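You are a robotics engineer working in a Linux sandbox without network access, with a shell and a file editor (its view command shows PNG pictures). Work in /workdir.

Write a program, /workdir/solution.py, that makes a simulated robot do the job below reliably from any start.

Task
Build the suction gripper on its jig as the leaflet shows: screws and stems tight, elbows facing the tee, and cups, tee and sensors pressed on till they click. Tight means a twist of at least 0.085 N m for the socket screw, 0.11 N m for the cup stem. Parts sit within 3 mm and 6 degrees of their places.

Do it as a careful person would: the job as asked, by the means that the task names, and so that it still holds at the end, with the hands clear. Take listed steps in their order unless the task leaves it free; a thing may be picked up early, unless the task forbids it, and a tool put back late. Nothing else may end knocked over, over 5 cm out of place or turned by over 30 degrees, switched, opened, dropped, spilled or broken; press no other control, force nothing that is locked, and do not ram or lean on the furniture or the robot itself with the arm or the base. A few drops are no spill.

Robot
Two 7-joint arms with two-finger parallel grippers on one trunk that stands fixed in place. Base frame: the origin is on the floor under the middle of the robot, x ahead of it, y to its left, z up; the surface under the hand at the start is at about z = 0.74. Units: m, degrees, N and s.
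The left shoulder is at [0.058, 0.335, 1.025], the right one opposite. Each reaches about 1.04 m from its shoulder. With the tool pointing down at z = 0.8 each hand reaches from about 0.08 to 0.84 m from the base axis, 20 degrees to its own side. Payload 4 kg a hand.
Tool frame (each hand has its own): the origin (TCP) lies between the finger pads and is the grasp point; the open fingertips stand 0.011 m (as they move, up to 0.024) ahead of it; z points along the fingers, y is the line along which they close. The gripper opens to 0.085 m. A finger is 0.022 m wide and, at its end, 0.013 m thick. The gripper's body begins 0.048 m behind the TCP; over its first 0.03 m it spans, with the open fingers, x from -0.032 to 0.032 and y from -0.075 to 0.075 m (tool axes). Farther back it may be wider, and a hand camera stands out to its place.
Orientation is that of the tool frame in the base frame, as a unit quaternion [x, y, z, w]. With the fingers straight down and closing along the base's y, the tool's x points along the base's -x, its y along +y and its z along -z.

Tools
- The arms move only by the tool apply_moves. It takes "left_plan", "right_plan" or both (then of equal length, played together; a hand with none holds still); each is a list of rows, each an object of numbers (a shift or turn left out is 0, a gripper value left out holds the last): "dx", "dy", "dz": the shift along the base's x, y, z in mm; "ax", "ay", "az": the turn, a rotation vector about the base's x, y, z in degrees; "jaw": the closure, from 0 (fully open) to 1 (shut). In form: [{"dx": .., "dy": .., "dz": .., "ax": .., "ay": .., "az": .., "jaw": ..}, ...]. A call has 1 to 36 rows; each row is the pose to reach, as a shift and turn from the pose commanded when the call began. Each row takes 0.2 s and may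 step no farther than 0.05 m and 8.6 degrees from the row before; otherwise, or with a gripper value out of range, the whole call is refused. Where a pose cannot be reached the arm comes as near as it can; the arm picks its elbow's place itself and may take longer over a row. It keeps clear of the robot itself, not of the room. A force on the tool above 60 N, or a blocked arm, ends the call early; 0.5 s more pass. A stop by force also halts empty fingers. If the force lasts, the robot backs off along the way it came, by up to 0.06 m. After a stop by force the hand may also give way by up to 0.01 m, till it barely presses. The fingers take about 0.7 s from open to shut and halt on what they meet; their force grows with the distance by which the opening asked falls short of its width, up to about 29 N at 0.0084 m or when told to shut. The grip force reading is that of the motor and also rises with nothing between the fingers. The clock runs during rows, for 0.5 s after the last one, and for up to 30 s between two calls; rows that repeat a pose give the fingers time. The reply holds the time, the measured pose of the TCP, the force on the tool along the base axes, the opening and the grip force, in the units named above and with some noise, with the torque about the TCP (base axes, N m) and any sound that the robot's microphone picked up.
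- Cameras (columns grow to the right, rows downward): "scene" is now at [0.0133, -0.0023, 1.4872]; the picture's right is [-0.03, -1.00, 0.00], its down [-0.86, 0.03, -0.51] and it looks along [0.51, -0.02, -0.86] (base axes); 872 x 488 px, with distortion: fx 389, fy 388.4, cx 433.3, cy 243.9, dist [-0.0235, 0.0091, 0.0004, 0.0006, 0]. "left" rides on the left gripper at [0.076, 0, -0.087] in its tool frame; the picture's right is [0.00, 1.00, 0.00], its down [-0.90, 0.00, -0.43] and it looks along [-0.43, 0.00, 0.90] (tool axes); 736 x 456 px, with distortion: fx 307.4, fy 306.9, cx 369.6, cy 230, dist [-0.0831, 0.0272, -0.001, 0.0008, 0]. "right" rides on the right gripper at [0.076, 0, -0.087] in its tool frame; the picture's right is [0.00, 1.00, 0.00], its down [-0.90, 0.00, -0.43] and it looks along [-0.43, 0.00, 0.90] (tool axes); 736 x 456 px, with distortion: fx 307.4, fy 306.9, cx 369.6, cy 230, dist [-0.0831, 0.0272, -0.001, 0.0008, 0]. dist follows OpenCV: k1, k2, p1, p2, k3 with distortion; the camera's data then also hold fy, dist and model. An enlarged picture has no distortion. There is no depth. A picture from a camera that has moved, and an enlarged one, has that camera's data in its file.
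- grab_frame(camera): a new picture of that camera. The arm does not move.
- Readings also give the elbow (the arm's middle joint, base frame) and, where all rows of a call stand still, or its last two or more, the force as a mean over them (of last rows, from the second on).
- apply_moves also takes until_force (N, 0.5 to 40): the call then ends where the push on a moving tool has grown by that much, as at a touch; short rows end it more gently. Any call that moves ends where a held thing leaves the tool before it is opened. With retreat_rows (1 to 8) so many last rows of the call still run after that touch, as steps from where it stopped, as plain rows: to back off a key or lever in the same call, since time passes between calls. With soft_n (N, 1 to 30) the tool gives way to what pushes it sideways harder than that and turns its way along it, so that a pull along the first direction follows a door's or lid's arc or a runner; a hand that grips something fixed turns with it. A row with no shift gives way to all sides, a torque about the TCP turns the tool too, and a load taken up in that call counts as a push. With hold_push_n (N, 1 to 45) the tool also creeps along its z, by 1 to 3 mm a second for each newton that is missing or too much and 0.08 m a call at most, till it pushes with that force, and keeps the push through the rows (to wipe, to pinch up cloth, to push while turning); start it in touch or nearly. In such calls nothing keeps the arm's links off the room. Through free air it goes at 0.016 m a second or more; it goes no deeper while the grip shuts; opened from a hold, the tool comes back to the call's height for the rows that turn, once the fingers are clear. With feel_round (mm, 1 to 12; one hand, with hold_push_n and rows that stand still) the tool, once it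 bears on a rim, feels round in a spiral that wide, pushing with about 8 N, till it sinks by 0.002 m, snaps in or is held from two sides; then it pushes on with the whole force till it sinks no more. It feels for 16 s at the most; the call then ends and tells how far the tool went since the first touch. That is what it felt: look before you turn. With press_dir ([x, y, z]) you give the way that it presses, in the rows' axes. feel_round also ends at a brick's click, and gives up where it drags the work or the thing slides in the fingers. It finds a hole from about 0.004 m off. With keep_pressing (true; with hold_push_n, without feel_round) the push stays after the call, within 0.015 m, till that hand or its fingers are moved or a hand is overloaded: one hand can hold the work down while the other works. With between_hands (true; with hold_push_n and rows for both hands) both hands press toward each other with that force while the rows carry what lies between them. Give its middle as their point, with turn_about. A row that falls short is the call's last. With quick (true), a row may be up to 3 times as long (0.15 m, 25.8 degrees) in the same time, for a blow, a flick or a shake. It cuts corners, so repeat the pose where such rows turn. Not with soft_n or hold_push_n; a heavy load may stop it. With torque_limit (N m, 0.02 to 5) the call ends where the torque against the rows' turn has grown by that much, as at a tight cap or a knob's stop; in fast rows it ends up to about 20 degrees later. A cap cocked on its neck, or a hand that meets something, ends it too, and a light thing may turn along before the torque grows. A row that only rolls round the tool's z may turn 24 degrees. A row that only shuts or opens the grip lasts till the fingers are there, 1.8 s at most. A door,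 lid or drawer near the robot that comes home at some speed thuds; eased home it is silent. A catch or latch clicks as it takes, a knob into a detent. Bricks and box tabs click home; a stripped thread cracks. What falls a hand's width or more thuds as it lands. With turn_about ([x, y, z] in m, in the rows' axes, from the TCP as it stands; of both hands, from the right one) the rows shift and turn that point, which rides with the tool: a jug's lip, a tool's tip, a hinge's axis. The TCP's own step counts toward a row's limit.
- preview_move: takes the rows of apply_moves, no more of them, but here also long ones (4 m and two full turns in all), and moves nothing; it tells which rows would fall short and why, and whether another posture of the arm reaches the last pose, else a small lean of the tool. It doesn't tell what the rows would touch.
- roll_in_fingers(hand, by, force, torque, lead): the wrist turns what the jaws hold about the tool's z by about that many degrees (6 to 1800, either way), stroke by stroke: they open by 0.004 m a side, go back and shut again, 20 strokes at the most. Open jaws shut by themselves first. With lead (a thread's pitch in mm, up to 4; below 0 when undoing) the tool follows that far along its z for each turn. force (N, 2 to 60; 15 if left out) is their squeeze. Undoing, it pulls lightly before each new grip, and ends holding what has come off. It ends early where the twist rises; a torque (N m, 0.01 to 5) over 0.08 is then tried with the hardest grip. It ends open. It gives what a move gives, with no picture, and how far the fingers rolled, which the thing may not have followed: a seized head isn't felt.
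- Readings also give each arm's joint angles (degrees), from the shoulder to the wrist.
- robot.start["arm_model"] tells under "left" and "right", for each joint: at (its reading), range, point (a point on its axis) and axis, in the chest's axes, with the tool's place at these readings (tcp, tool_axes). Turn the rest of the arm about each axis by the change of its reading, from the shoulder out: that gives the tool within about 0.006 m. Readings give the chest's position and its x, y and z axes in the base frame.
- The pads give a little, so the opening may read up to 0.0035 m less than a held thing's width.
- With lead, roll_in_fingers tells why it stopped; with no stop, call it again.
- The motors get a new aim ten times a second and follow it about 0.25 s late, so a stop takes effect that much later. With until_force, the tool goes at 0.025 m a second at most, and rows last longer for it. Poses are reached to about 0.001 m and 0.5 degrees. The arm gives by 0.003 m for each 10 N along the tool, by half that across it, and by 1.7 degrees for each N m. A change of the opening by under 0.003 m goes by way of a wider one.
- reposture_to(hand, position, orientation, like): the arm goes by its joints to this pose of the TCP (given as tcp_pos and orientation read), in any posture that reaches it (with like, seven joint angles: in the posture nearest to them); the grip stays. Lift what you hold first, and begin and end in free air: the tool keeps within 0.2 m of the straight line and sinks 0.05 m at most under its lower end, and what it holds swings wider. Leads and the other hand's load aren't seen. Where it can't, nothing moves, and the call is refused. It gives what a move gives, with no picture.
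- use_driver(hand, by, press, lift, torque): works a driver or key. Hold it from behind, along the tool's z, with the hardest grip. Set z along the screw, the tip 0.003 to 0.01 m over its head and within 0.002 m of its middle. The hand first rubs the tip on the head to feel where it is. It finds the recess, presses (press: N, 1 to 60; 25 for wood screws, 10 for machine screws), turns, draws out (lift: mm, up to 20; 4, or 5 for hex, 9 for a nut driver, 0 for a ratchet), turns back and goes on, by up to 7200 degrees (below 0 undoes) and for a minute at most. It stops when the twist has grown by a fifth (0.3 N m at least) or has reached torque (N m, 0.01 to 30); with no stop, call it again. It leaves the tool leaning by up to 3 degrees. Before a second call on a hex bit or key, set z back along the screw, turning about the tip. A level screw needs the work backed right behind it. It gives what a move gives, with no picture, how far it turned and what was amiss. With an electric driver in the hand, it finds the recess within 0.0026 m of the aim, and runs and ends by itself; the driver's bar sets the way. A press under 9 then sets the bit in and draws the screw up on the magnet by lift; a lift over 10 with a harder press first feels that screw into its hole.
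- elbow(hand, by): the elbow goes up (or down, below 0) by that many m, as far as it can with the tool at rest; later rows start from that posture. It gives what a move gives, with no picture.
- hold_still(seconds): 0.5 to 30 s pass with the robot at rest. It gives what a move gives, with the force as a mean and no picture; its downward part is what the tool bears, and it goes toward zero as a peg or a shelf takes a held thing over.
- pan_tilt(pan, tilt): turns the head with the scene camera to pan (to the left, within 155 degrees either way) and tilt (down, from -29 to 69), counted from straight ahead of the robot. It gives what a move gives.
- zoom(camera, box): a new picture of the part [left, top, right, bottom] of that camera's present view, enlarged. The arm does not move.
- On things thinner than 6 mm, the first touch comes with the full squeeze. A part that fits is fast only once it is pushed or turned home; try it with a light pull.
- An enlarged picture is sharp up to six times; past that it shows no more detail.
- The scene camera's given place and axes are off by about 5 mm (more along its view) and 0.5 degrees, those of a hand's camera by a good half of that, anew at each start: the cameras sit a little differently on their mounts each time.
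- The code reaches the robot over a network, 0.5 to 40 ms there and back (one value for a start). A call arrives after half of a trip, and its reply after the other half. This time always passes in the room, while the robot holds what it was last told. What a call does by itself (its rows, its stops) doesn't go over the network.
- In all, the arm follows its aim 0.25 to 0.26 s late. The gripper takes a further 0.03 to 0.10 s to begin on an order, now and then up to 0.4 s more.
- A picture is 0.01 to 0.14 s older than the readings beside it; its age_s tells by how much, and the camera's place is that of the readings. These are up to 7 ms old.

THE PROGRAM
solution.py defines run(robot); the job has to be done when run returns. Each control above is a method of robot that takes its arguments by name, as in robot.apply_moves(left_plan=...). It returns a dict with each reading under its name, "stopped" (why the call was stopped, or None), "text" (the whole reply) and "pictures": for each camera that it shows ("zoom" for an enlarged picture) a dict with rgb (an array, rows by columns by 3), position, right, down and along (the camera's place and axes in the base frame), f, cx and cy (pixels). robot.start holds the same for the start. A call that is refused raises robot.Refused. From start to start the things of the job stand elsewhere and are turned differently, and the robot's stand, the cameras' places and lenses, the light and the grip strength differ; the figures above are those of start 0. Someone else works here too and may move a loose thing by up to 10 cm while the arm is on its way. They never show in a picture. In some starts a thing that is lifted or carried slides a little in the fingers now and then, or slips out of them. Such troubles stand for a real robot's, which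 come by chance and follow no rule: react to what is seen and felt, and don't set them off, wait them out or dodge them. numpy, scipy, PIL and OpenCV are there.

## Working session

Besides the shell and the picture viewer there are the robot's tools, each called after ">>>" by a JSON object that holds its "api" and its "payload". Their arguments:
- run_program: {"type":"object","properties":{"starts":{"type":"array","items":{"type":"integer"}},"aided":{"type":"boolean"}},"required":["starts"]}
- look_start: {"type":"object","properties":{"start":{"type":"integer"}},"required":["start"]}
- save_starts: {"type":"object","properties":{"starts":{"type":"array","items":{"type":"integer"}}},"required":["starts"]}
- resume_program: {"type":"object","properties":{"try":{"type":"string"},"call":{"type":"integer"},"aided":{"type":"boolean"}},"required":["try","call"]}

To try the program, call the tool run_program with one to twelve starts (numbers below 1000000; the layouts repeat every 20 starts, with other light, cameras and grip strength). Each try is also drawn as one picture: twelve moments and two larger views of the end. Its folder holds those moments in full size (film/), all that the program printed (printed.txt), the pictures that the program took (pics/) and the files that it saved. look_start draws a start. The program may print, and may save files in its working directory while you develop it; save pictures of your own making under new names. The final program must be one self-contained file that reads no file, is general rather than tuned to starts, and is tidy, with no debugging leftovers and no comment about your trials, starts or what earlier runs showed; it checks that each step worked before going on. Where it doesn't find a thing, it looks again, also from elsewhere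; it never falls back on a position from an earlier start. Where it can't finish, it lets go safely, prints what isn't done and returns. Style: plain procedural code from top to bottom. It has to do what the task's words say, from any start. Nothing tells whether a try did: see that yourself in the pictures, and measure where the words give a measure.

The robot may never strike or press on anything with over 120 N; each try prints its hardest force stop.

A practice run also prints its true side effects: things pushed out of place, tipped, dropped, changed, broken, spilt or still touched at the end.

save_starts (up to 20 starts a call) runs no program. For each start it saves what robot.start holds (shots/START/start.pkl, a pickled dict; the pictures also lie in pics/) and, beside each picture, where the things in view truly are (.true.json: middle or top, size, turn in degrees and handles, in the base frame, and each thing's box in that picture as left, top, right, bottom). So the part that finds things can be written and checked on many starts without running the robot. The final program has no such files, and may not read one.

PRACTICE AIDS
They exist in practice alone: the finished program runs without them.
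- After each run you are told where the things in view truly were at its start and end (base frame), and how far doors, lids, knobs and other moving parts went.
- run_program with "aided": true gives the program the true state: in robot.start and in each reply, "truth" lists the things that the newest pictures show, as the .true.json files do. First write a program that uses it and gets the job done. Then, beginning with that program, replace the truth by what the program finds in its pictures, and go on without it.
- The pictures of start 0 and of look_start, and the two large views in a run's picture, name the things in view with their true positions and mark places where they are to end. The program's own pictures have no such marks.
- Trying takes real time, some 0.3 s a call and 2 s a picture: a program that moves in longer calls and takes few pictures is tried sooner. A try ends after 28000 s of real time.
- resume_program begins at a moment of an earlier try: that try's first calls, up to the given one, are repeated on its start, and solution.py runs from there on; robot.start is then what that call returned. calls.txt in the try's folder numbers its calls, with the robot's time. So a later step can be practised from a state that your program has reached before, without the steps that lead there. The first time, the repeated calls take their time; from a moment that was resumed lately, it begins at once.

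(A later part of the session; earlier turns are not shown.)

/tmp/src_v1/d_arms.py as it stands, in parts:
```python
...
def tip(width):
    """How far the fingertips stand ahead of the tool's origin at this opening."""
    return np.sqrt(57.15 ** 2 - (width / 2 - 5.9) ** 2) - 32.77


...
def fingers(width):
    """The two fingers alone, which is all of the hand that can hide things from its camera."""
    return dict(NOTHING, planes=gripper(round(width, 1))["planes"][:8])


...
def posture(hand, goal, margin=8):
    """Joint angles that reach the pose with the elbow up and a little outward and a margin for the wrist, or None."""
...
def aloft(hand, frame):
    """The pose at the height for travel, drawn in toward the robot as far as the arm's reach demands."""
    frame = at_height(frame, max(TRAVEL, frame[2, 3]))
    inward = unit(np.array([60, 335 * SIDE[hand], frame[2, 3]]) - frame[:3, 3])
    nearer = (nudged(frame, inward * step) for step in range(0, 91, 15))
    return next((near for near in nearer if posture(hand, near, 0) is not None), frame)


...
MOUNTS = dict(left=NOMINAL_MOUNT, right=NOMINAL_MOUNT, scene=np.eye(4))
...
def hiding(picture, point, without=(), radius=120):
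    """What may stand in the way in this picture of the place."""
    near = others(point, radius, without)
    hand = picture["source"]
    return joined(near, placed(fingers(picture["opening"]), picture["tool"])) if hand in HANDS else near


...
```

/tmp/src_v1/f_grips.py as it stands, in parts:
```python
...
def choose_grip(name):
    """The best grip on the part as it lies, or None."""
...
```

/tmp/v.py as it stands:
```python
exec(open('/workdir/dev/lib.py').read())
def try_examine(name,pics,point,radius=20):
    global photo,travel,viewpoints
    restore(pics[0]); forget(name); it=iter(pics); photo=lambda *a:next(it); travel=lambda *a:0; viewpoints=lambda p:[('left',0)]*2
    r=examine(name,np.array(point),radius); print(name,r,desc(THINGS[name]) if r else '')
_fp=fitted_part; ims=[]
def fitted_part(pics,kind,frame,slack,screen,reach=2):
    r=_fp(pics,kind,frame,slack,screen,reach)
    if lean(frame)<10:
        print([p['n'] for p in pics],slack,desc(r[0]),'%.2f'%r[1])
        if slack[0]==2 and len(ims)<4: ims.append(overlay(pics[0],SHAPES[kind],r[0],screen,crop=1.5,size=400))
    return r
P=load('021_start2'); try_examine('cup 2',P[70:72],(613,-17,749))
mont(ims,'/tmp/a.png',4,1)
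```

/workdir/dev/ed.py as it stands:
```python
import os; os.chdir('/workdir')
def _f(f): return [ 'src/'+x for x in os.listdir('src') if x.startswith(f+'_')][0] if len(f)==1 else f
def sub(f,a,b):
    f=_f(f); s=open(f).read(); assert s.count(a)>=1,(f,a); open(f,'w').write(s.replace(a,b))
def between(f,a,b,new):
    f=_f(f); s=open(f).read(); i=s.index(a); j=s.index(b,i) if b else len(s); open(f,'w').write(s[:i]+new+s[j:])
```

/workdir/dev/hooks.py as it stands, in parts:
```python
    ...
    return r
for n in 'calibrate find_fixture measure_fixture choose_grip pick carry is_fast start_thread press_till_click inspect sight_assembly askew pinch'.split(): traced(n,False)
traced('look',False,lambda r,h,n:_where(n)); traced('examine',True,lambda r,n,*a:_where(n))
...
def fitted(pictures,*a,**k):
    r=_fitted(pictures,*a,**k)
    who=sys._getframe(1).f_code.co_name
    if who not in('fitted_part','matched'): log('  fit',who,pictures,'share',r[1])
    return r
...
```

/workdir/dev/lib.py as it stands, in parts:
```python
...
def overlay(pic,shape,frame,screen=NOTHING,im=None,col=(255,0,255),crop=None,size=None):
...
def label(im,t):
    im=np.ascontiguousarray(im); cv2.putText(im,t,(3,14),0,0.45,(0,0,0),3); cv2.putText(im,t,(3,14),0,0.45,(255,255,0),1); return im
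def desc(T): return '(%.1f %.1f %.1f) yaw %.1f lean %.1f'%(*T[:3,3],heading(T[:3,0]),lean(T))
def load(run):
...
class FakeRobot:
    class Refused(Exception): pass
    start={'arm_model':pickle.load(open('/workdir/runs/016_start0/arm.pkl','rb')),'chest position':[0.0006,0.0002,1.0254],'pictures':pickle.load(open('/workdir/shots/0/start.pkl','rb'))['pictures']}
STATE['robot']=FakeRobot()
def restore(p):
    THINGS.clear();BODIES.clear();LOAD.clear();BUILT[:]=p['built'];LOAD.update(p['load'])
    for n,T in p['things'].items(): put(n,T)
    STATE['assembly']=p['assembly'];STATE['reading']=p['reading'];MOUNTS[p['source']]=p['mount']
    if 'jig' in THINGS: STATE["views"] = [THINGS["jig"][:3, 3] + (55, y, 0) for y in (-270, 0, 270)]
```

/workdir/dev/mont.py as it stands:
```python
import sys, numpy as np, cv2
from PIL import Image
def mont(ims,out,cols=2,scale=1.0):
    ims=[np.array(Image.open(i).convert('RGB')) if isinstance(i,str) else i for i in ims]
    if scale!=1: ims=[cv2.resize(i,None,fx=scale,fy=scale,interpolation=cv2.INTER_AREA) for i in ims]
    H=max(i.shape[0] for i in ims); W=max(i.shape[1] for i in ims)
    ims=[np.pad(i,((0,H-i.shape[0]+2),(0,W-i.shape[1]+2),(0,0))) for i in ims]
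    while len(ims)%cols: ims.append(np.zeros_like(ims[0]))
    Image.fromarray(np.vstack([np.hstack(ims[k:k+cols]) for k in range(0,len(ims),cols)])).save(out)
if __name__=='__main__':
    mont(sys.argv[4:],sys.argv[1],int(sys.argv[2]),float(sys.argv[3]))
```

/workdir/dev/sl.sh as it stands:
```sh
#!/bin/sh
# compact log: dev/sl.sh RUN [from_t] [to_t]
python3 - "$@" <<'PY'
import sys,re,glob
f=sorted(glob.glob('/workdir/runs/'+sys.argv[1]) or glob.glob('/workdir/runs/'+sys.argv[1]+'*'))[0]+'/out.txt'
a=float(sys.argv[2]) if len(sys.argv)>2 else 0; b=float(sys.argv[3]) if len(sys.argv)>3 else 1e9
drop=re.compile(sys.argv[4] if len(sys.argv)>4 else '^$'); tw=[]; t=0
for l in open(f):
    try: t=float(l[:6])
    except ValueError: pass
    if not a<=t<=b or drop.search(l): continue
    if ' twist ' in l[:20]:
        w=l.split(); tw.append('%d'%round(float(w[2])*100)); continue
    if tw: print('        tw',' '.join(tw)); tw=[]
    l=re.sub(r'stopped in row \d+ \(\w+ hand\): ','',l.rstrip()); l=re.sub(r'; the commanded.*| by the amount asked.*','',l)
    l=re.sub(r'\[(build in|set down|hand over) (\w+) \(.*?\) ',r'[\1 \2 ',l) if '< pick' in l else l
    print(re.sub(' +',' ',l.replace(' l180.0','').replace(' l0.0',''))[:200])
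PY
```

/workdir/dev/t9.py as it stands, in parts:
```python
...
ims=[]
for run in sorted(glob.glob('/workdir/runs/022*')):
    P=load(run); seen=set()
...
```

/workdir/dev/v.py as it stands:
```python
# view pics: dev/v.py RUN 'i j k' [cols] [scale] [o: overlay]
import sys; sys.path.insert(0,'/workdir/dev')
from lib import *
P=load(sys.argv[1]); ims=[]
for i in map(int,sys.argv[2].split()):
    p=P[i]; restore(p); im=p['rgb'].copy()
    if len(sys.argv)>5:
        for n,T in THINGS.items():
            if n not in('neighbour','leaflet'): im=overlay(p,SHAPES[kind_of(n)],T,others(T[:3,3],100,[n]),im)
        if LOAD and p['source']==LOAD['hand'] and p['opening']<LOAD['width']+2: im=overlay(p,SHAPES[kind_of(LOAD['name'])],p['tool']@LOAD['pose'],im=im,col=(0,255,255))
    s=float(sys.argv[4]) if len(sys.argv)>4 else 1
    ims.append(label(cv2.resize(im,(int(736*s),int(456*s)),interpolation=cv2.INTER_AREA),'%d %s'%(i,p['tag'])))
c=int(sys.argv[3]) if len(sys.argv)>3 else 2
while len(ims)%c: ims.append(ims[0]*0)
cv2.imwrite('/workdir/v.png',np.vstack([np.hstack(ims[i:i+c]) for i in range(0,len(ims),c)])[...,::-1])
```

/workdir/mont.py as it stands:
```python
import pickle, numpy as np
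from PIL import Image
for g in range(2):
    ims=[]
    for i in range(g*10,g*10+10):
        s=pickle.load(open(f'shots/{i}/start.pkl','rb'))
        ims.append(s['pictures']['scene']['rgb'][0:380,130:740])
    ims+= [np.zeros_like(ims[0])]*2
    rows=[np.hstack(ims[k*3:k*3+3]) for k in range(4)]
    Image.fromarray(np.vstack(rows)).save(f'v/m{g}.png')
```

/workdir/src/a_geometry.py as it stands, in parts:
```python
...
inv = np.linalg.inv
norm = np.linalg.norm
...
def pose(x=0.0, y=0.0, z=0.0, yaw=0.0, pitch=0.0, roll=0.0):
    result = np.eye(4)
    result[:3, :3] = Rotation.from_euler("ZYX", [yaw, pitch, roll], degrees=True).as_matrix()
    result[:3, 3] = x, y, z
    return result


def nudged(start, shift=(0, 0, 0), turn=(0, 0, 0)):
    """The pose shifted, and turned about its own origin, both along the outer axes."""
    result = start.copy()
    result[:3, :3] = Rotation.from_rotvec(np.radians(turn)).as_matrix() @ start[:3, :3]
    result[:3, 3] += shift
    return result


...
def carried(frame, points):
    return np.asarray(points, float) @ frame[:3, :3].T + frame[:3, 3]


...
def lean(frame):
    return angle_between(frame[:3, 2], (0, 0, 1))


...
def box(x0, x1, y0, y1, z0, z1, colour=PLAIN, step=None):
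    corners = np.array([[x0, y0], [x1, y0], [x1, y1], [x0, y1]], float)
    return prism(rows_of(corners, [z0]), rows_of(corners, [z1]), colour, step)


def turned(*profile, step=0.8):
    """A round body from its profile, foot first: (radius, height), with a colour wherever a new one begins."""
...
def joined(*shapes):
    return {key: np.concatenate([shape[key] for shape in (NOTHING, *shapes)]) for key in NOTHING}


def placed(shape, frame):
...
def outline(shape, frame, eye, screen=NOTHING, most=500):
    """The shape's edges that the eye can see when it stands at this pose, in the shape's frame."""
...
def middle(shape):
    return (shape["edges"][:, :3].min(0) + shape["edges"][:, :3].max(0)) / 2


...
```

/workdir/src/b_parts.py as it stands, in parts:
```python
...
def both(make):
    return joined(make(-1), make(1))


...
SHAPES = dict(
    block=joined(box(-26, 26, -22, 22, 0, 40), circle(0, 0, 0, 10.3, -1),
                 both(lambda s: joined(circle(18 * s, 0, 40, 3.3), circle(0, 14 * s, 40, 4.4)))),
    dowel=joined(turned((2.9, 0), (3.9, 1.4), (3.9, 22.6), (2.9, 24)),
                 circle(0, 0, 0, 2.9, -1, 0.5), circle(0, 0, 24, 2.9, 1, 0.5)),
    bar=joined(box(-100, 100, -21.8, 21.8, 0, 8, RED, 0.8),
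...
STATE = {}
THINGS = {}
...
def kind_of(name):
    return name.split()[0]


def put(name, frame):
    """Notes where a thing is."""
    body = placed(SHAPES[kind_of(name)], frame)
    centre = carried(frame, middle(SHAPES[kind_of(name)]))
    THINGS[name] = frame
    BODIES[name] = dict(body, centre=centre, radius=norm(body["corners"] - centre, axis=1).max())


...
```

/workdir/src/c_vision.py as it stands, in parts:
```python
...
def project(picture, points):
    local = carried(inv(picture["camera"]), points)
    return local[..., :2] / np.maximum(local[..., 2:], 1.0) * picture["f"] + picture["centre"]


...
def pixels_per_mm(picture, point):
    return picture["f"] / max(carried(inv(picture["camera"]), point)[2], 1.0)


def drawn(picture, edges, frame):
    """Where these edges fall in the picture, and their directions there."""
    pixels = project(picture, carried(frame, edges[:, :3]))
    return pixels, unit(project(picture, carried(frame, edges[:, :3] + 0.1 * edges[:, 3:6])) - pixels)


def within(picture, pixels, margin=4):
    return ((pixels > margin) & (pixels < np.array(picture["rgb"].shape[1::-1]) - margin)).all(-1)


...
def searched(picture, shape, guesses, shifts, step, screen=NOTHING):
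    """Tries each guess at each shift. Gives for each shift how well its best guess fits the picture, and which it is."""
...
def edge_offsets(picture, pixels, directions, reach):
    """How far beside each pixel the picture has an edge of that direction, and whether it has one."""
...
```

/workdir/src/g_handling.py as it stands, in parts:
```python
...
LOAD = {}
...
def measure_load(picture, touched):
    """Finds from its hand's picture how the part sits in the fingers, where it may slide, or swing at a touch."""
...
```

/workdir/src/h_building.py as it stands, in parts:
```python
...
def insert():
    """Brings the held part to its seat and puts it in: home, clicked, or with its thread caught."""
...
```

View /workdir/v.png

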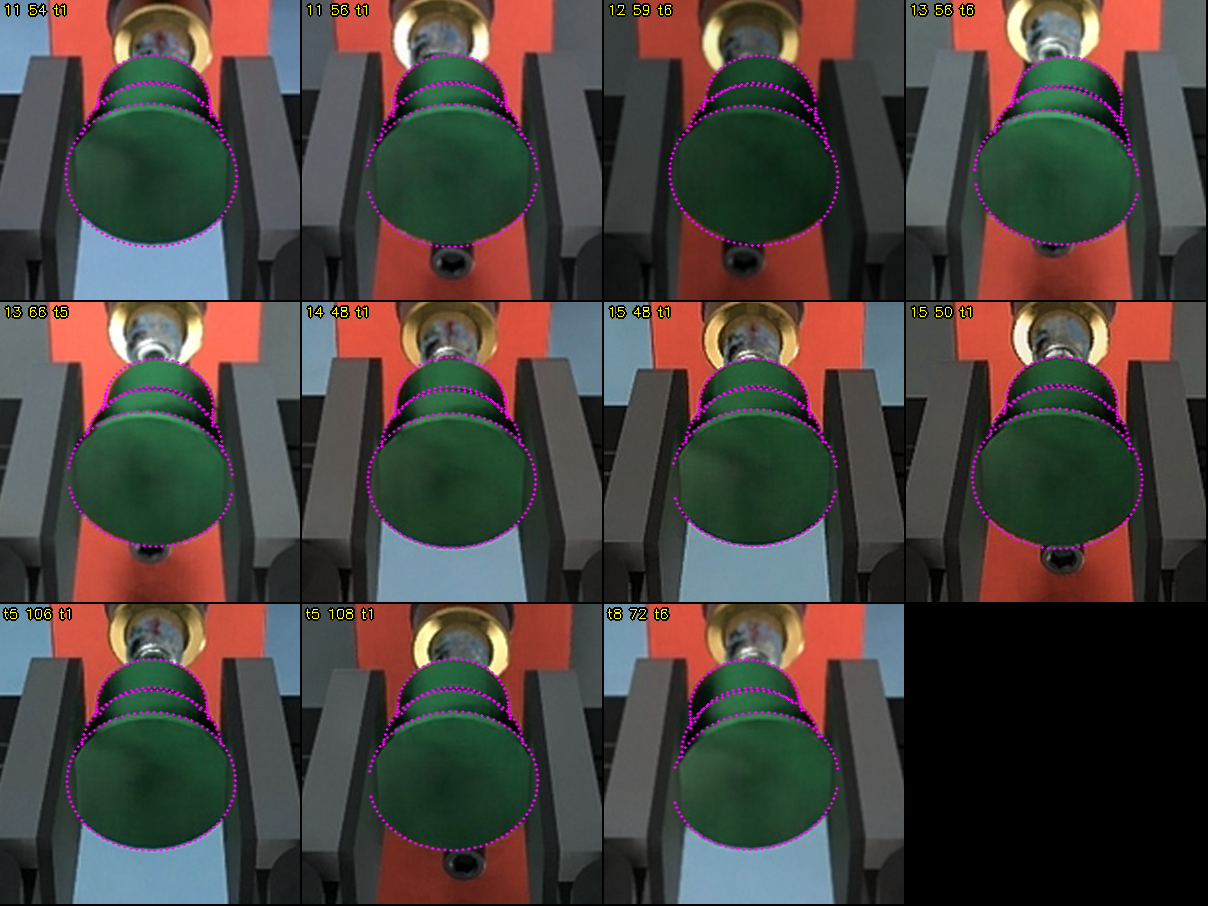

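```bash
cd /workdir && sed -i 's/if len(ims)<12 and (not ts or ts\[0\]\[.tilt.\] in(1,5,6))/if len(ims)<12/' dev/t9.py && python3 dev/t9.py tee; python3 dev/t9.py screw; python3 dev/t9.py sensor
```

```text
start11 58 true tilt None fit [-0.3  0.7 -0.3] [-0.2 -0.2  0. ] 0.59 0.74
start12 62 true tilt 0 fit [ 1.4  0.5 -0.3] [-1.6 -0.1 -0.6] 0.62 0.80
start13 72 true tilt None fit [ 1.   0.7 -0.2] [ 0.2 -0.1  0.1] 0.65 0.82
start14 52 true tilt None fit [-0.5  0.4  0.1] [-0.1 -0.1 -0.1] 0.61 0.76
start15 52 true tilt None fit [-0.5  0.4 -0.1] [ 0.5 -0.1 -0. ] 0.63 0.81
_start4 60 true tilt None fit [-1.2  0.2 -0.1] [ 1.6 -0.1  0.6] 0.53 0.76
_start4 70 true tilt None fit [0.7 1.2 1.1] [-1.7 -0.1 -0.4] 0.60 0.76
_start5 110 true tilt None fit [-1.2  0.4 -0.2] [ 0.5 -0.1  0.2] 0.63 0.78
_start6 65 true tilt None fit [0.1 0.4 0.1] [-0.6 -0.1 -0.2] 0.65 0.80
_start8 86 true tilt None fit [0.1 0.5 0. ] [-0.8 -0.1 -0.2] 0.62 0.74
start11 26 true tilt 0 fit [ 0.5 -2.9  0. ] [-0.2 -0.   0. ] 0.58 0.64
start11 29 true tilt 1 fit [ 0.7 -3.   0. ] [-0.7 -0.  -0.1] 0.56 0.64
start12 27 true tilt 0 fit [ 0.4 -1.7  0. ] [ 0.7 -0.   0.3] 0.54 0.81
start12 30 true tilt 2 fit [ 2.1 -1.5 -0. ] [-0.2 -0.   0. ] 0.59 0.84
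start13 25 true tilt 0 fit [ 0.4 -0.4 -0. ] [0.2 0.  0.1] 0.60 0.66
start13 28 true tilt 0 fit [ 0. -1.  0.] [ 0.7 -0.   0.3] 0.52 0.57
start14 24 true tilt 0 fit [ 0.4 -2.7  0. ] [-0.9 -0.1 -0.2] 0.59 0.67
start14 27 true tilt 1 fit [ 1.4 -0.9 -0. ] [-0.5 -0.1 -0.1] 0.59 0.70
start15 24 true tilt 0 fit [ 0.3 -1.4 -0. ] [ 0.7 -0.   0.3] 0.59 0.78
start15 27 true tilt 2 fit [-1.5 -1.8 -0. ] [-0.2 -0.1  0. ] 0.65 0.89
_start4 32 true tilt 0 fit [ 0.3 -1.7 -0. ] [ 1.  -0.   0.4] 0.55 0.87
_start4 35 true tilt 3 fit [-1.8  0.1  0. ] [-0.8 -0.  -0.1] 0.66 0.83
_start5 25 true tilt 1 fit [ 0.5 -2.3 -0. ] [-0.5 -0.1 -0. ] 0.60 0.74
_start5 84 true tilt 2 fit [-2.1  0.3 -0. ] [0.3 0.  0.2] 0.59 0.74
_start6 25 true tilt 1 fit [-0.3 -2.   0. ] [-1.1 -0.1 -0.2] 0.66 0.79
_start6 38 true tilt 0 fit [ 0.8 -1.8 -0. ] [ 1.7 -0.   0.6] 0.55 0.89
_start8 26 true tilt 1 fit [ 2.9 -0.6  0. ] [ 0.2 -0.   0.1] 0.52 0.47
_start8 29 true tilt 1 fit [ 0.8 -0.  -0. ] [-0. -0.  0.] 0.56 0.48
_start9 31 true tilt 3 fit [0.5 0.2 0. ] [ 0.  -0.   0.1] 0.60 0.76
_start9 56 true tilt 2 fit [-1.2 -0.4  0. ] [-0.4 -0.  -0.1] 0.68 0.36
start11 60 true tilt 2 fit [ 0.6  0.4 -0.1] [-0.3  0.1 -0. ] 0.63 0.72
start11 62 true tilt 2 fit [-0.5 -0.7 -0. ] [-0.2 -0.4 -0.1] 0.61 0.75
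start12 64 true tilt 2 fit [-0.1 -0.6 -0.2] [-0.1 -0.3 -0.1] 0.64 0.80
start12 66 true tilt 2 fit [ 0.7 -0.7 -0.2] [-1.3  0.1 -0.2] 0.67 0.73
start13 74 true tilt 2 fit [ 0.1 -0.2  0. ] [-1.4  0.  -0.4] 0.56 0.72
start13 76 true tilt 2 fit [ 0.5 -0.7  0.1] [ 0.1 -0.1  0.2] 0.53 0.69
start14 54 true tilt 2 fit [-0.5 -0.3 -0.1] [-1.1 -0.1 -0.1] 0.57 0.86
start14 56 true tilt 2 fit [-0.6 -1.5 -0.1] [ 0.2 -0.1  0.3] 0.51 0.64
start15 54 true tilt 2 fit [ 1.1 -0.7  0. ] [-0.4  0.1 -0. ] 0.63 0.68
start15 56 true tilt 2 fit [-0.  -0.7  0.2] [-0.6 -0.2 -0.1] 0.61 0.76
_start4 72 true tilt 2 fit [ 0.5  0.3 -0.1] [-0.6 -0.1 -0.1] 0.61 0.70
_start4 74 true tilt 2 fit [ 1.1 -2.4  0. ] [0.8 0.1 0.3] 0.65 0.59
_start5 112 true tilt 2 fit [-0.6 -0.9 -0.2] [-0.4 -0.2  0.1] 0.61 0.73
_start5 114 true tilt 2 fit [-0.  -0.6 -0. ] [-0.2 -0.1  0.1] 0.64 0.82
_start6 67 true tilt 2 fit [ 0.9 -0.2 -0.1] [-1.5  0.2 -0.4] 0.68 0.67
_start6 69 true tilt 2 fit [ 0.2  0.1 -0.1] [-1.3 -0.1 -0.3] 0.66 0.60
_start8 88 true tilt 2 fit [-0.6 -0.3 -0.1] [-0.2 -0.2  0. ] 0.61 0.79
_start8 90 true tilt 2 fit [ 0.7 -0.4 -0.2] [1.  0.1 0.4] 0.64 0.57
```

```bash
cd /workdir && cat > dev/t10.py <<'E'
# measure_load vs truth on first views (cached)
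import sys,os; sys.path.insert(0,'/workdir/dev')
from lib import *
if not os.path.exists('/tmp/loads.pkl'):
    S=[]
    for run in sorted(glob.glob('/workdir/runs/02[12]*')):
        P=load(run)
        for i,p in enumerate(P):
            L=p['load']
            if p['tag']!='view_of' or not L or p['opening']>L['width']+2 or P[i-1]['tag']=='view_of' or p['source']!=L['hand']: continue
            k=kind_of(L['name']); c=carried(p['tool']@L['pose'],middle(SHAPES[k]))
            ts=[t for t in p['truth'] if t['name'].endswith({'dowel':'pin'}.get(k,k)) and norm(np.array(t['centre'])*1000-c)<14]
            p['t']=ts[0] if ts else None; p['run']=run[-11:]; S.append(p)
    pickle.dump(S,open('/tmp/loads.pkl','wb'))
S=pickle.load(open('/tmp/loads.pkl','rb')); D=collections.defaultdict(list)
for p in S:
    restore(p); k=kind_of(LOAD['name'])
    if len(sys.argv)>1 and k not in sys.argv[1:]: continue
    before=LOAD['pose']; measure_load(dict(p),False)
    if p['t'] is None: print(p['run'],p['n'],k,np.round(LOAD['pose'][:3,3]-before[:3,3],1)); continue
    t=carried(inv(p['tool']),np.array(p['t']['centre'])*1000)
    e0,e1=(t-carried(T,middle(SHAPES[k])) for T in(before,LOAD['pose']))
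    D[k].append(np.r_[e0,e1])
    if abs(e1[0])>1.6 or abs(e1[2])>2: print(p['run'],p['n'],k,'prior err',np.round(e0,1),'err',np.round(e1,1),'tilt',p['t']['tilt'],'%.1f'%(180-lean(LOAD['pose'])))
for k,v in D.items(): v=np.array(v); print('%-7s'%k,len(v),'prior mean',np.round(v[:,:3].mean(0),2),'sd',np.round(v[:,:3].std(0),2),'| meas mean',np.round(v[:,3:].mean(0),2),'sd',np.round(v[:,3:].std(0),2))
E
python3 dev/t10.py
```

```text
/021_start1 64 tee [-0.1 -0.1 -0. ]
/021_start2 30 screw prior err [-3.4 -0.4  0.7] err [-2.8 -0.4  0.8] tilt 0 0.2
/021_start2 73 cup prior err [-0.1 -0.1 -2.7] err [ 1.  -0.1 -2.4] tilt 1 0.2
/021_start2 76 tee [-1.1 -0.1 -0.2]
022_start11 58 tee [ 0.  -0.2  0. ]
022_start12 19 dowel prior err [ 1.3 -0.3 -0.6] err [ 1.8 -0.3 -4.7] tilt 1 0.1
022_start13 72 tee [ 0.5 -0.1  0.1]
022_start14 24 screw prior err [-2.8 -0.7  0.4] err [-1.8 -0.6  0.5] tilt 0 0.2
022_start14 27 screw prior err [-1.7  0.6  2.1] err [-1.1  0.6  2.2] tilt 1 0.1
022_start14 52 tee [-0.1 -0.1 -0. ]
022_start15 52 tee [ 0.5 -0.1  0. ]
/022_start4 60 tee [-0.1  0.   4. ]
/022_start4 70 tee [-1.1 -0.1 -0.2]
/022_start4 72 sensor prior err [ 1.4  0.  -1.6] err [ 1.9  0.2 -1.5] tilt 2 0.3
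/022_start4 74 sensor prior err [1.5 0.  0.3] err [1.7 0.2 0.3] tilt 2 0.5
/022_start5 110 tee [ 0.7 -0.1  0.2]
/022_start6 38 screw prior err [ 0.8 -0.4  1.2] err [ 0.9 -0.3 -2. ] tilt 0 0.2
/022_start6 51 elbow prior err [-1.   0.1  8.1] err [-1.   0.1  8.1] tilt 26 0.1
/022_start6 65 tee [-0.5 -0.1 -0.1]
/022_start8 86 tee [-0.7 -0.1 -0.1]
/022_start8 90 sensor prior err [1.7 0.6 0.7] err [2.  0.8 0.7] tilt 2 0.1
/022_start9 56 screw prior err [-3.   0.4 -2. ] err [-2.2  0.4  2. ] tilt 2 0.1
block   15 prior mean [-0.08  0.08 -0.43] sd [0.75 0.35 0.79] | meas mean [-0.23  0.1  -0.63] sd [0.44 0.35 0.74]
dowel   30 prior mean [-0.18  0.24 -0.13] sd [0.97 0.52 0.6 ] | meas mean [-0.08  0.24 -0.26] sd [0.59 0.52 1.  ]
bar     13 prior mean [-0.45 -0.08 -0.12] sd [0.64 0.43 0.68] | meas mean [-0.37 -0.01 -0.22] sd [0.42 0.42 0.59]
screw   25 prior mean [-0.6  -0.07  0.25] sd [1.2  0.44 0.93] | meas mean [-0.53 -0.04  0.27] sd [0.93 0.45 0.96]
stem    24 prior mean [-0.36 -0.01  0.09] sd [0.88 0.56 0.63] | meas mean [-0.5   0.03  0.07] sd [0.6  0.56 0.62]
elbow   24 prior mean [-0.43  0.06  0.06] sd [0.85 0.41 1.77] | meas mean [-0.08  0.08 -0.01] sd [0.7  0.44 1.76]
spacer  23 prior mean [-0.21 -0.03 -0.14] sd [0.97 0.69 0.72] | meas mean [ 0.17  0.01 -0.17] sd [0.49 0.68 0.74]
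cup     24 prior mean [-0.42  0.02 -0.6 ] sd [0.84 0.59 0.77] | meas mean [-0.02  0.01 -0.54] sd [0.61 0.58 0.72]
sensor  22 prior mean [-0.44  0.06  0.24] sd [1.02 0.42 2.3 ] | meas mean [ 0.06  0.18 -0.12] sd [0.89 0.42 0.82]
tee     1 prior mean [-1.4   0.94 -0.86] sd [0. 0. 0.] | meas mean [ 0.3   1.03 -0.54] sd [0. 0. 0.]
```

```bash
cd /workdir && cat > /tmp/e.py <<'E'
exec(open('/workdir/dev/ed.py').read())
between('g','def measure_load','def set_down','''def contact():
    """Where the pads touch the held part, in the tool's frame, and how long that contact is along the fingers."""
    points = carried(LOAD["prior"], SHAPES[kind_of(LOAD["name"])]["edges"][:, :3])
    points = points[points[:, 2] < tip(LOAD["width"])]
    depths = points[abs(points[:, 1]) > abs(points[:, 1]).max() - 0.3, 2]
    return pose(z=depths.mean()), np.ptp(depths)


def measure_load(picture, touched):
    """Finds from its hand's picture how the part sits in the fingers, where it may tip, slide, or swing at a touch."""
    pads, length = contact()
    to_load, least = inv(pads) @ LOAD["prior"], 0.0
    shape = placed(SHAPES[kind_of(LOAD["name"])], to_load)
    view, screen = dict(picture, camera=MOUNTS[LOAD["hand"]]), fingers(picture["opening"])
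    shifts = np.array([(x, 0, z) for x in np.arange(-3.2, 3.3, 0.8) for z in np.arange(-4.8, 16, 0.8)])
    unlikely = 0.01 * shifts[:, 0] ** 2 + np.minimum(0.02 * shifts[:, 2] ** 2, 0.1)
    tips, tipping = ((-4, 0, 4), 7) if length < 2 else ([0], 1)
    for swings in ([0], range(-30, 31, 3)):
        guesses = [nudged(pads, turn=(a, b, 0)) for a in tips for b in swings]
        scores, choices = searched(view, shape, guesses, shifts, 0.8, screen)
        best = np.argmax(scores - unlikely)
        guess = nudged(guesses[choices[best]], shifts[best])
        prior = guess if least or abs(shifts[best, 2]) > 2.5 else pads
        seen, share = fitted([view], shape, guess, (1.4, 0.25, 0.45, tipping, 1.2, 3), screen, 1.5, prior)
        if share >= least:
            LOAD.update(pose=seen @ to_load, prior=prior @ to_load)
        if share > 0.55 or not touched:
            return
        least = share + 0.2


''')
E
python3 /tmp/e.py; python3 dev/t10.py
```

```text
/021_start1 27 screw prior err [-1.1 -0.7  1.2] err [-1.6 -0.8  1.1] tilt 0 0.3
/021_start1 64 tee [-0.2 -0.1  0. ]
/021_start2 73 cup prior err [-0.1 -0.1 -2.7] err [ 1.3  0.1 -2.6] tilt 1 1.2
/021_start2 76 tee [-1.3 -0.1 -0.1]
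022_start11 58 tee [ 0.  -0.2  0. ]
022_start13 72 tee [ 0.5 -0.1  0.1]
022_start14 24 screw prior err [-2.8 -0.7  0.4] err [-1.7 -0.6  0.4] tilt 0 0.2
022_start14 27 screw prior err [-1.7  0.6  2.1] err [-1.   0.6  2.1] tilt 1 0.0
022_start14 52 tee [-0.1 -0.1  0. ]
022_start15 52 tee [ 0.6 -0.1 -0. ]
/022_start4 60 tee [ 2.  -0.1  0.2]
/022_start4 70 tee [-1.6 -0.1 -0.1]
/022_start4 72 sensor prior err [ 1.4  0.  -1.6] err [ 2.   0.2 -1.5] tilt 2 0.5
/022_start5 110 tee [ 0.8 -0.1  0.1]
/022_start6 51 elbow prior err [-1.   0.1  8.1] err [-1.8  0.1  8. ] tilt 26 0.1
/022_start6 65 tee [-0.6 -0.1 -0.1]
/022_start8 86 tee [-0.8 -0.1 -0.1]
block   15 prior mean [-0.08  0.08 -0.43] sd [0.75 0.35 0.79] | meas mean [-0.22  0.12 -0.62] sd [0.42 0.34 0.74]
dowel   30 prior mean [-0.18  0.24 -0.13] sd [0.97 0.52 0.6 ] | meas mean [-0.15  0.23 -0.14] sd [0.41 0.54 0.59]
bar     13 prior mean [-0.45 -0.08 -0.12] sd [0.64 0.43 0.68] | meas mean [-0.25 -0.01 -0.24] sd [0.45 0.42 0.59]
screw   25 prior mean [-0.6  -0.07  0.25] sd [1.2  0.44 0.93] | meas mean [-0.46 -0.04  0.24] sd [0.73 0.44 0.89]
stem    24 prior mean [-0.36 -0.01  0.09] sd [0.88 0.56 0.63] | meas mean [-0.51  0.05  0.08] sd [0.59 0.56 0.62]
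elbow   24 prior mean [-0.43  0.06  0.06] sd [0.85 0.41 1.77] | meas mean [-0.07  0.08 -0.04] sd [0.77 0.44 1.76]
spacer  23 prior mean [-0.21 -0.03 -0.14] sd [0.97 0.69 0.72] | meas mean [ 0.21  0.01 -0.21] sd [0.47 0.68 0.72]
cup     24 prior mean [-0.42  0.02 -0.6 ] sd [0.84 0.59 0.77] | meas mean [ 0.13  0.05 -0.6 ] sd [0.63 0.42 0.73]
sensor  22 prior mean [-0.44  0.06  0.24] sd [1.02 0.42 2.3 ] | meas mean [ 0.16  0.18 -0.24] sd [0.61 0.41 0.74]
tee     1 prior mean [-1.4   0.94 -0.86] sd [0. 0. 0.] | meas mean [ 0.47  1.03 -0.71] sd [0. 0. 0.]
```

```bash
cd /workdir && sed -i 's/measure_load(dict(p),False)/measure_load(dict(p),True)/' dev/t10.py && python3 dev/t10.py | grep -v ' tee \['; dev/sl.sh 022_start6 790 880 'fit |sight_assembly' | grep -A14 "build_in .*elbow 2"; python3 dev/v.py 022_start6 '51 52' 2 0.8 o
```

```text
/021_start1 27 screw prior err [-1.1 -0.7  1.2] err [-1.6 -0.8  1.1] tilt 0 0.3
/021_start2 73 cup prior err [-0.1 -0.1 -2.7] err [ 1.3  0.1 -2.6] tilt 1 1.2
022_start14 24 screw prior err [-2.8 -0.7  0.4] err [-1.7 -0.6  0.4] tilt 0 0.2
022_start14 27 screw prior err [-1.7  0.6  2.1] err [-1.   0.6  2.1] tilt 1 0.0
/022_start4 72 sensor prior err [ 1.4  0.  -1.6] err [ 2.   0.2 -1.5] tilt 2 0.5
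/022_start6 51 elbow prior err [-1.   0.1  8.1] err [-3.8  0.2  4.3] tilt 26 26.9
block   15 prior mean [-0.08  0.08 -0.43] sd [0.75 0.35 0.79] | meas mean [-0.22  0.12 -0.62] sd [0.42 0.34 0.74]
dowel   30 prior mean [-0.18  0.24 -0.13] sd [0.97 0.52 0.6 ] | meas mean [-0.15  0.23 -0.14] sd [0.41 0.54 0.59]
bar     13 prior mean [-0.45 -0.08 -0.12] sd [0.64 0.43 0.68] | meas mean [-0.25 -0.01 -0.24] sd [0.45 0.42 0.59]
screw   25 prior mean [-0.6  -0.07  0.25] sd [1.2  0.44 0.93] | meas mean [-0.46 -0.04  0.24] sd [0.73 0.44 0.89]
stem    24 prior mean [-0.36 -0.01  0.09] sd [0.88 0.56 0.63] | meas mean [-0.51  0.05  0.08] sd [0.59 0.56 0.62]
elbow   24 prior mean [-0.43  0.06  0.06] sd [0.85 0.41 1.77] | meas mean [-0.15  0.08 -0.2 ] sd [1.02 0.44 1.07]
spacer  23 prior mean [-0.21 -0.03 -0.14] sd [0.97 0.69 0.72] | meas mean [ 0.21  0.01 -0.21] sd [0.47 0.68 0.72]
cup     24 prior mean [-0.42  0.02 -0.6 ] sd [0.84 0.59 0.77] | meas mean [ 0.13  0.05 -0.6 ] sd [0.63 0.42 0.73]
sensor  22 prior mean [-0.44  0.06  0.24] sd [1.02 0.42 2.3 ] | meas mean [ 0.16  0.18 -0.24] sd [0.61 0.41 0.74]
tee     1 prior mean [-1.4   0.94 -0.86] sd [0. 0. 0.] | meas mean [ 0.47  1.03 -0.71] sd [0. 0. 0.]
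 811.5 > build_in #399 elbow 2
 811.5 < choose_grip elbow 2 = [build in right (542.7 -231.3 765.8 y37.0) 17.70 14]
 827.9 < look right elbow 2 = True (545.2 -230.8 740.0 y-141.7) TRUE [-0.8, -1.0, -0.5] y-142.0 t0
 832.2 < pick elbow 2 [build in right 17.70 14] = True
 833.5 > insert #409
 838.4 < carry (461.0 54.5 907.7 y88.4) = True
 838.4 < measure_load pic51 False = None (0.3 -0.0 25.8 y-180.0 l179.9) prior (-0.0 0.0 25.7 y-180.0) TRUE [0.1, -1.3, -8.5] y-92.0 t26
 841.8 ! #413 right (460.9 55.2 898.4 y88.5 l179.9) F [-0.6, 0.0, 1.6] op 17.10 force
 841.8 < push_down 35.50 5 = None foot (460.9 55.5 872.6 y-91.5 l0.1)
 844.1 < measure_load pic52 True = None (1.2 -0.0 29.9 y-180.0 l156.4) prior (1.8 0.0 30.0 y-180.0 l156.0) TRUE [0.2, -0.3, -1.0] y-92.0 t26
 852.3 ! #418 right (460.2 66.0 871.8 y88.7 l156.5) F [0.8, 3.6, 1.8] op 17.10 force
 852.3 < push_down 35.50 5 = None foot (459.9 55.2 843.9 y-91.3 l0.1)
 852.3 < insert = True
 854.4 < seen_on_assembly pic53 elbow 2 = (459.9 55.4 841.4 y-91.5 l0.1) seat (460.0 55.4 842.5 y-90.9) TRUE [0.1, 0.4, 0.0] y-92.0 t0
 854.4 < inspect right elbow 2 3 = (459.9 55.4 841.4 y-91.5 l0.1)
```

View /workdir/v.png

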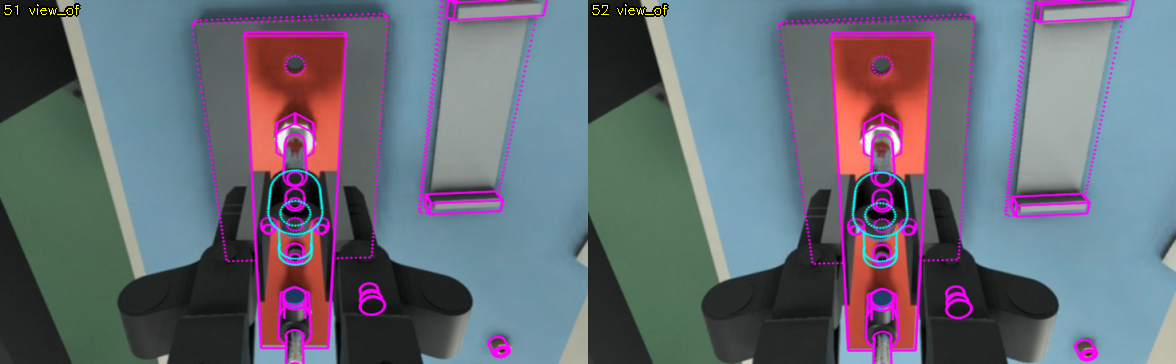

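```bash
cd /workdir && cat > dev/t11.py <<'E'
import sys; sys.path.insert(0,'/workdir/dev')
from lib import *
ims=[]
for run,ids in (('022_start6',(51,)),('022_start7',(22,23,32)),('022_start10',(22,23))):
    P=load(run)
    for i in ids:
        p=P[i]; restore(p)
        ims.append(label(overlay(p,SHAPES['rest'],THINGS['rest'],crop=1.05,size=600),'%s %d'%(run,i)))
mont(ims,'/workdir/v.png',3,0.8)
E
python3 dev/t11.py
```

```text
(no output)
```

View /workdir/v.png

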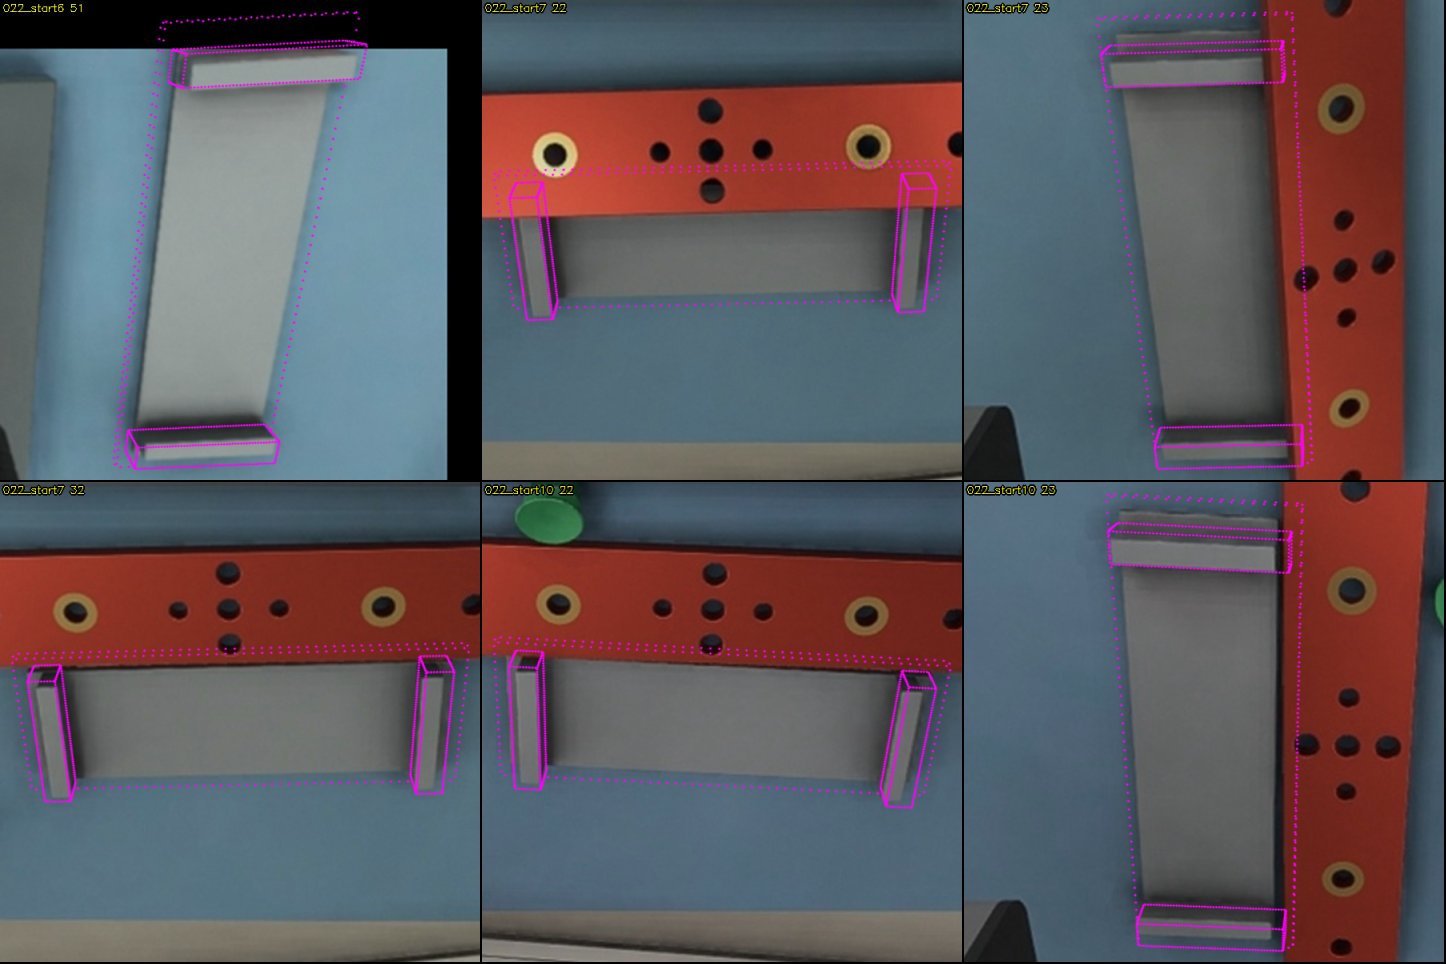

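```bash
cd /workdir && cat > dev/t11.py <<'E'
import sys; sys.path.insert(0,'/workdir/dev')
from lib import *
def resid(p,shape,T,screen):
    e=outline(shape,T,p['camera'][:3,3],screen,900); px,d=drawn(p,e,T); ok=within(p,px)
    o,n,m=edge_offsets(p,px[ok],d[ok],4); s=pixels_per_mm(p,T[:3,3])
    return np.mean(np.minimum(m*2.5,1)*np.exp(-(o/1.0)**2))
V=[]
for run in sorted(glob.glob('/workdir/runs/022*'))[:8]:
    P=load(run); V+=[p for p in P if p['tag']=='measure_fixture']+[p for p in P if p['tag']=='view_of' and len(p['built'])>8][:8:3]
def score(name,shape,pics):
    r=[]
    for p in pics:
        restore(p); T=THINGS[name]; sc=hiding(p,T[:3,3],[name],200)
        T,sh=fitted([p],shape,T,(3,3,0,0,0,2),sc,3); r.append(resid(p,shape,T,sc) if sh>0 else 0)
    return np.mean(r)
def tune(name,make,x,pics):
    best=score(name,make(*x),pics)
    for step in (1,.5):
      for it in range(2):
        for i in range(len(x)):
            for s in (step,-step):
                while True:
                    y=list(x); y[i]+=s; v=score(name,make(*y),pics)
                    if v>best+1e-4: x,best=y,v
                    else: break
    print(name,x,best)
def vis(name,p): restore(p); return within(p,project(p,THINGS[name][:3,3][None]),30)[0]
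R=[p for p in V if p['tag']=='view_of' and vis('rest',p)][:8]; print(len(R))
tune('rest',lambda L,W,h,c,t,w,H:joined(box(-L,L,-W,W,0,h,step=2),both(lambda s:box(c*s-t,c*s+t,-w,w,h,H,step=2))),[80,25,3,72,4,25,16],R)
F=[p for p in V if p['tag']=='measure_fixture']
tune('tray',lambda L,W,h:box(-L,L,-W,W,0,h),[105,80,15],F[::2])
tune('jig',lambda L,W,h:joined(box(-L,L,-W,W,0,h),turned((16, h), (16, 41.6)), box(-8.5, 8.5, -5.8, 5.8, 42, 61.5)),[94.8,59.8,15],F[1::2]+R)
E
python3 dev/t11.py
```

```text
8
rest [80, 25.5, 4.5, 70, 4, 25.5, 16.5] 0.6135347929517143
tray [106, 81, 15] 0.5606113755716721
jig [95.3, 59.8, 15] 0.6508221158709588
```

```bash
cd /workdir && cat > /tmp/a.py <<'E'
import sys; sys.path.insert(0,'/workdir/dev')
from lib import *
P=load('022_start9'); p=P[84]; restore(p); put('spacer 2',pose(498,-42,755,0.1))
g=choose_grip('spacer 2'); print(g.hand,desc(g.pose))
far=g.pose@pose(z=-70)
for T in (g.pose,far,aloft(g.hand,far)): print(desc(T),posture(g.hand,T))
print(np.array(STATE['robot'].start['arm_model']['left']['range']).T)
E
python3 /tmp/a.py; sed -n 612,620p runs/022_start9/calls.txt; ls runs/022_start9/film; tail -3 runs/022_start9/out.txt
```

```text
left (511.0 -42.0 782.6) yaw 0.1 lean 150.0
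(511.0 -42.0 782.6) yaw 0.1 lean 150.0 [ 27.79  77.06 -20.53  27.3    2.47 101.39 -37.17]
(546.0 -41.9 843.2) yaw 0.1 lean 150.0 None
(486.8 4.0 965.0) yaw 0.1 lean 150.0 [ 23.67  58.8  -22.45  35.22   0.38 111.92 -39.85]
[[-175. -126. -175.    2. -175. -117. -175.]
 [ 175.  126.  175.  145.  175.  117.  175.]]
612 1242.2 s apply_moves
613 1242.3 s zoom
614 1247.8 s apply_moves
615 1249.8 s reposture_to
616 1251.2 s apply_moves
617 1255.4 s apply_moves
618 1256.2 s reposture_to
619 1257.6 s apply_moves
620 1261.5 s apply_moves
00_0s.png
01_64s.png
02_98s.png
03_162s.png
04_234s.png
05_335s.png
06_414s.png
07_574s.png
08_797s.png
09_1038s.png
10_1154s.png
11_1343s.png
1330.9  < pick spacer 2 [set down left (511.1 -42.0 782.6 y0.1 l150.0) 15.84 14] = False 
1330.9 < build_in = False 41s
1342.6 end block dowel 1 dowel 2 bar screw 1 screw 2 stem 1 stem 2 elbow 1 elbow 2 spacer 1
```

```bash
cd /workdir && cat > dev/fin.py <<'E'
# final truth per run: offsets from nominal (bar frame = jig nominal), tilt
import sys; sys.path.insert(0,'/workdir/dev')
from lib import *
for run in sorted(glob.glob('/workdir/runs/'+sys.argv[1]+'*'),key=lambda r:int(r.split('start')[-1])):
    P=load(run); t=[p for p in P if p['truth']][-1]['truth']
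    print(run.split('start')[-1],' '.join('%s:t%d%s'%(x['name'].split()[-1][:3],x['tilt'],' y%d'%x['yaw'] if x['name'].split()[-1] in('bar','elbow','tee','block') else '') for x in t if x['tilt'] or x['name'].split()[-1] in('bar','elbow','tee','block')))
E
python3 dev/fin.py 022
```

```text
4 blo:t0 y-91 bar:t0 y-90 elb:t0 y91 elb:t0 y-89 sen:t3
5 blo:t0 y-90 bar:t0 y-90 elb:t0 y90 elb:t0 y-89 sen:t2 sen:t1
6 blo:t0 y-90 bar:t0 y-90 elb:t0 y90 elb:t0 y-91 sen:t1 sen:t1
7 blo:t0 y-89 bar:t0 y-89 elb:t0 y111 elb:t0 y-132
8 blo:t0 y88 bar:t0 y-91 elb:t0 y86 elb:t0 y-91 sen:t4
9 blo:t0 y-90 bar:t0 y-91 elb:t0 y-91 elb:t0 y89
10 blo:t0 y91 bar:t0 y-92 elb:t0 y108 elb:t0 y-109 cup:t28
11 blo:t0 y90 bar:t0 y-90 elb:t0 y-90 elb:t0 y89
12 blo:t0 y89 bar:t0 y-90 elb:t0 y90 elb:t0 y-90 sen:t1 tee:t0 y90
13 blo:t0 y90 bar:t0 y-89 elb:t0 y-90 elb:t0 y91 sen:t1
14 blo:t0 y-91 bar:t0 y-90 elb:t0 y-90 elb:t0 y91 sen:t1
15 blo:t0 y-91 bar:t0 y-91 elb:t0 y89 elb:t0 y-90 sen:t1 sen:t1 tee:t0 y90
```

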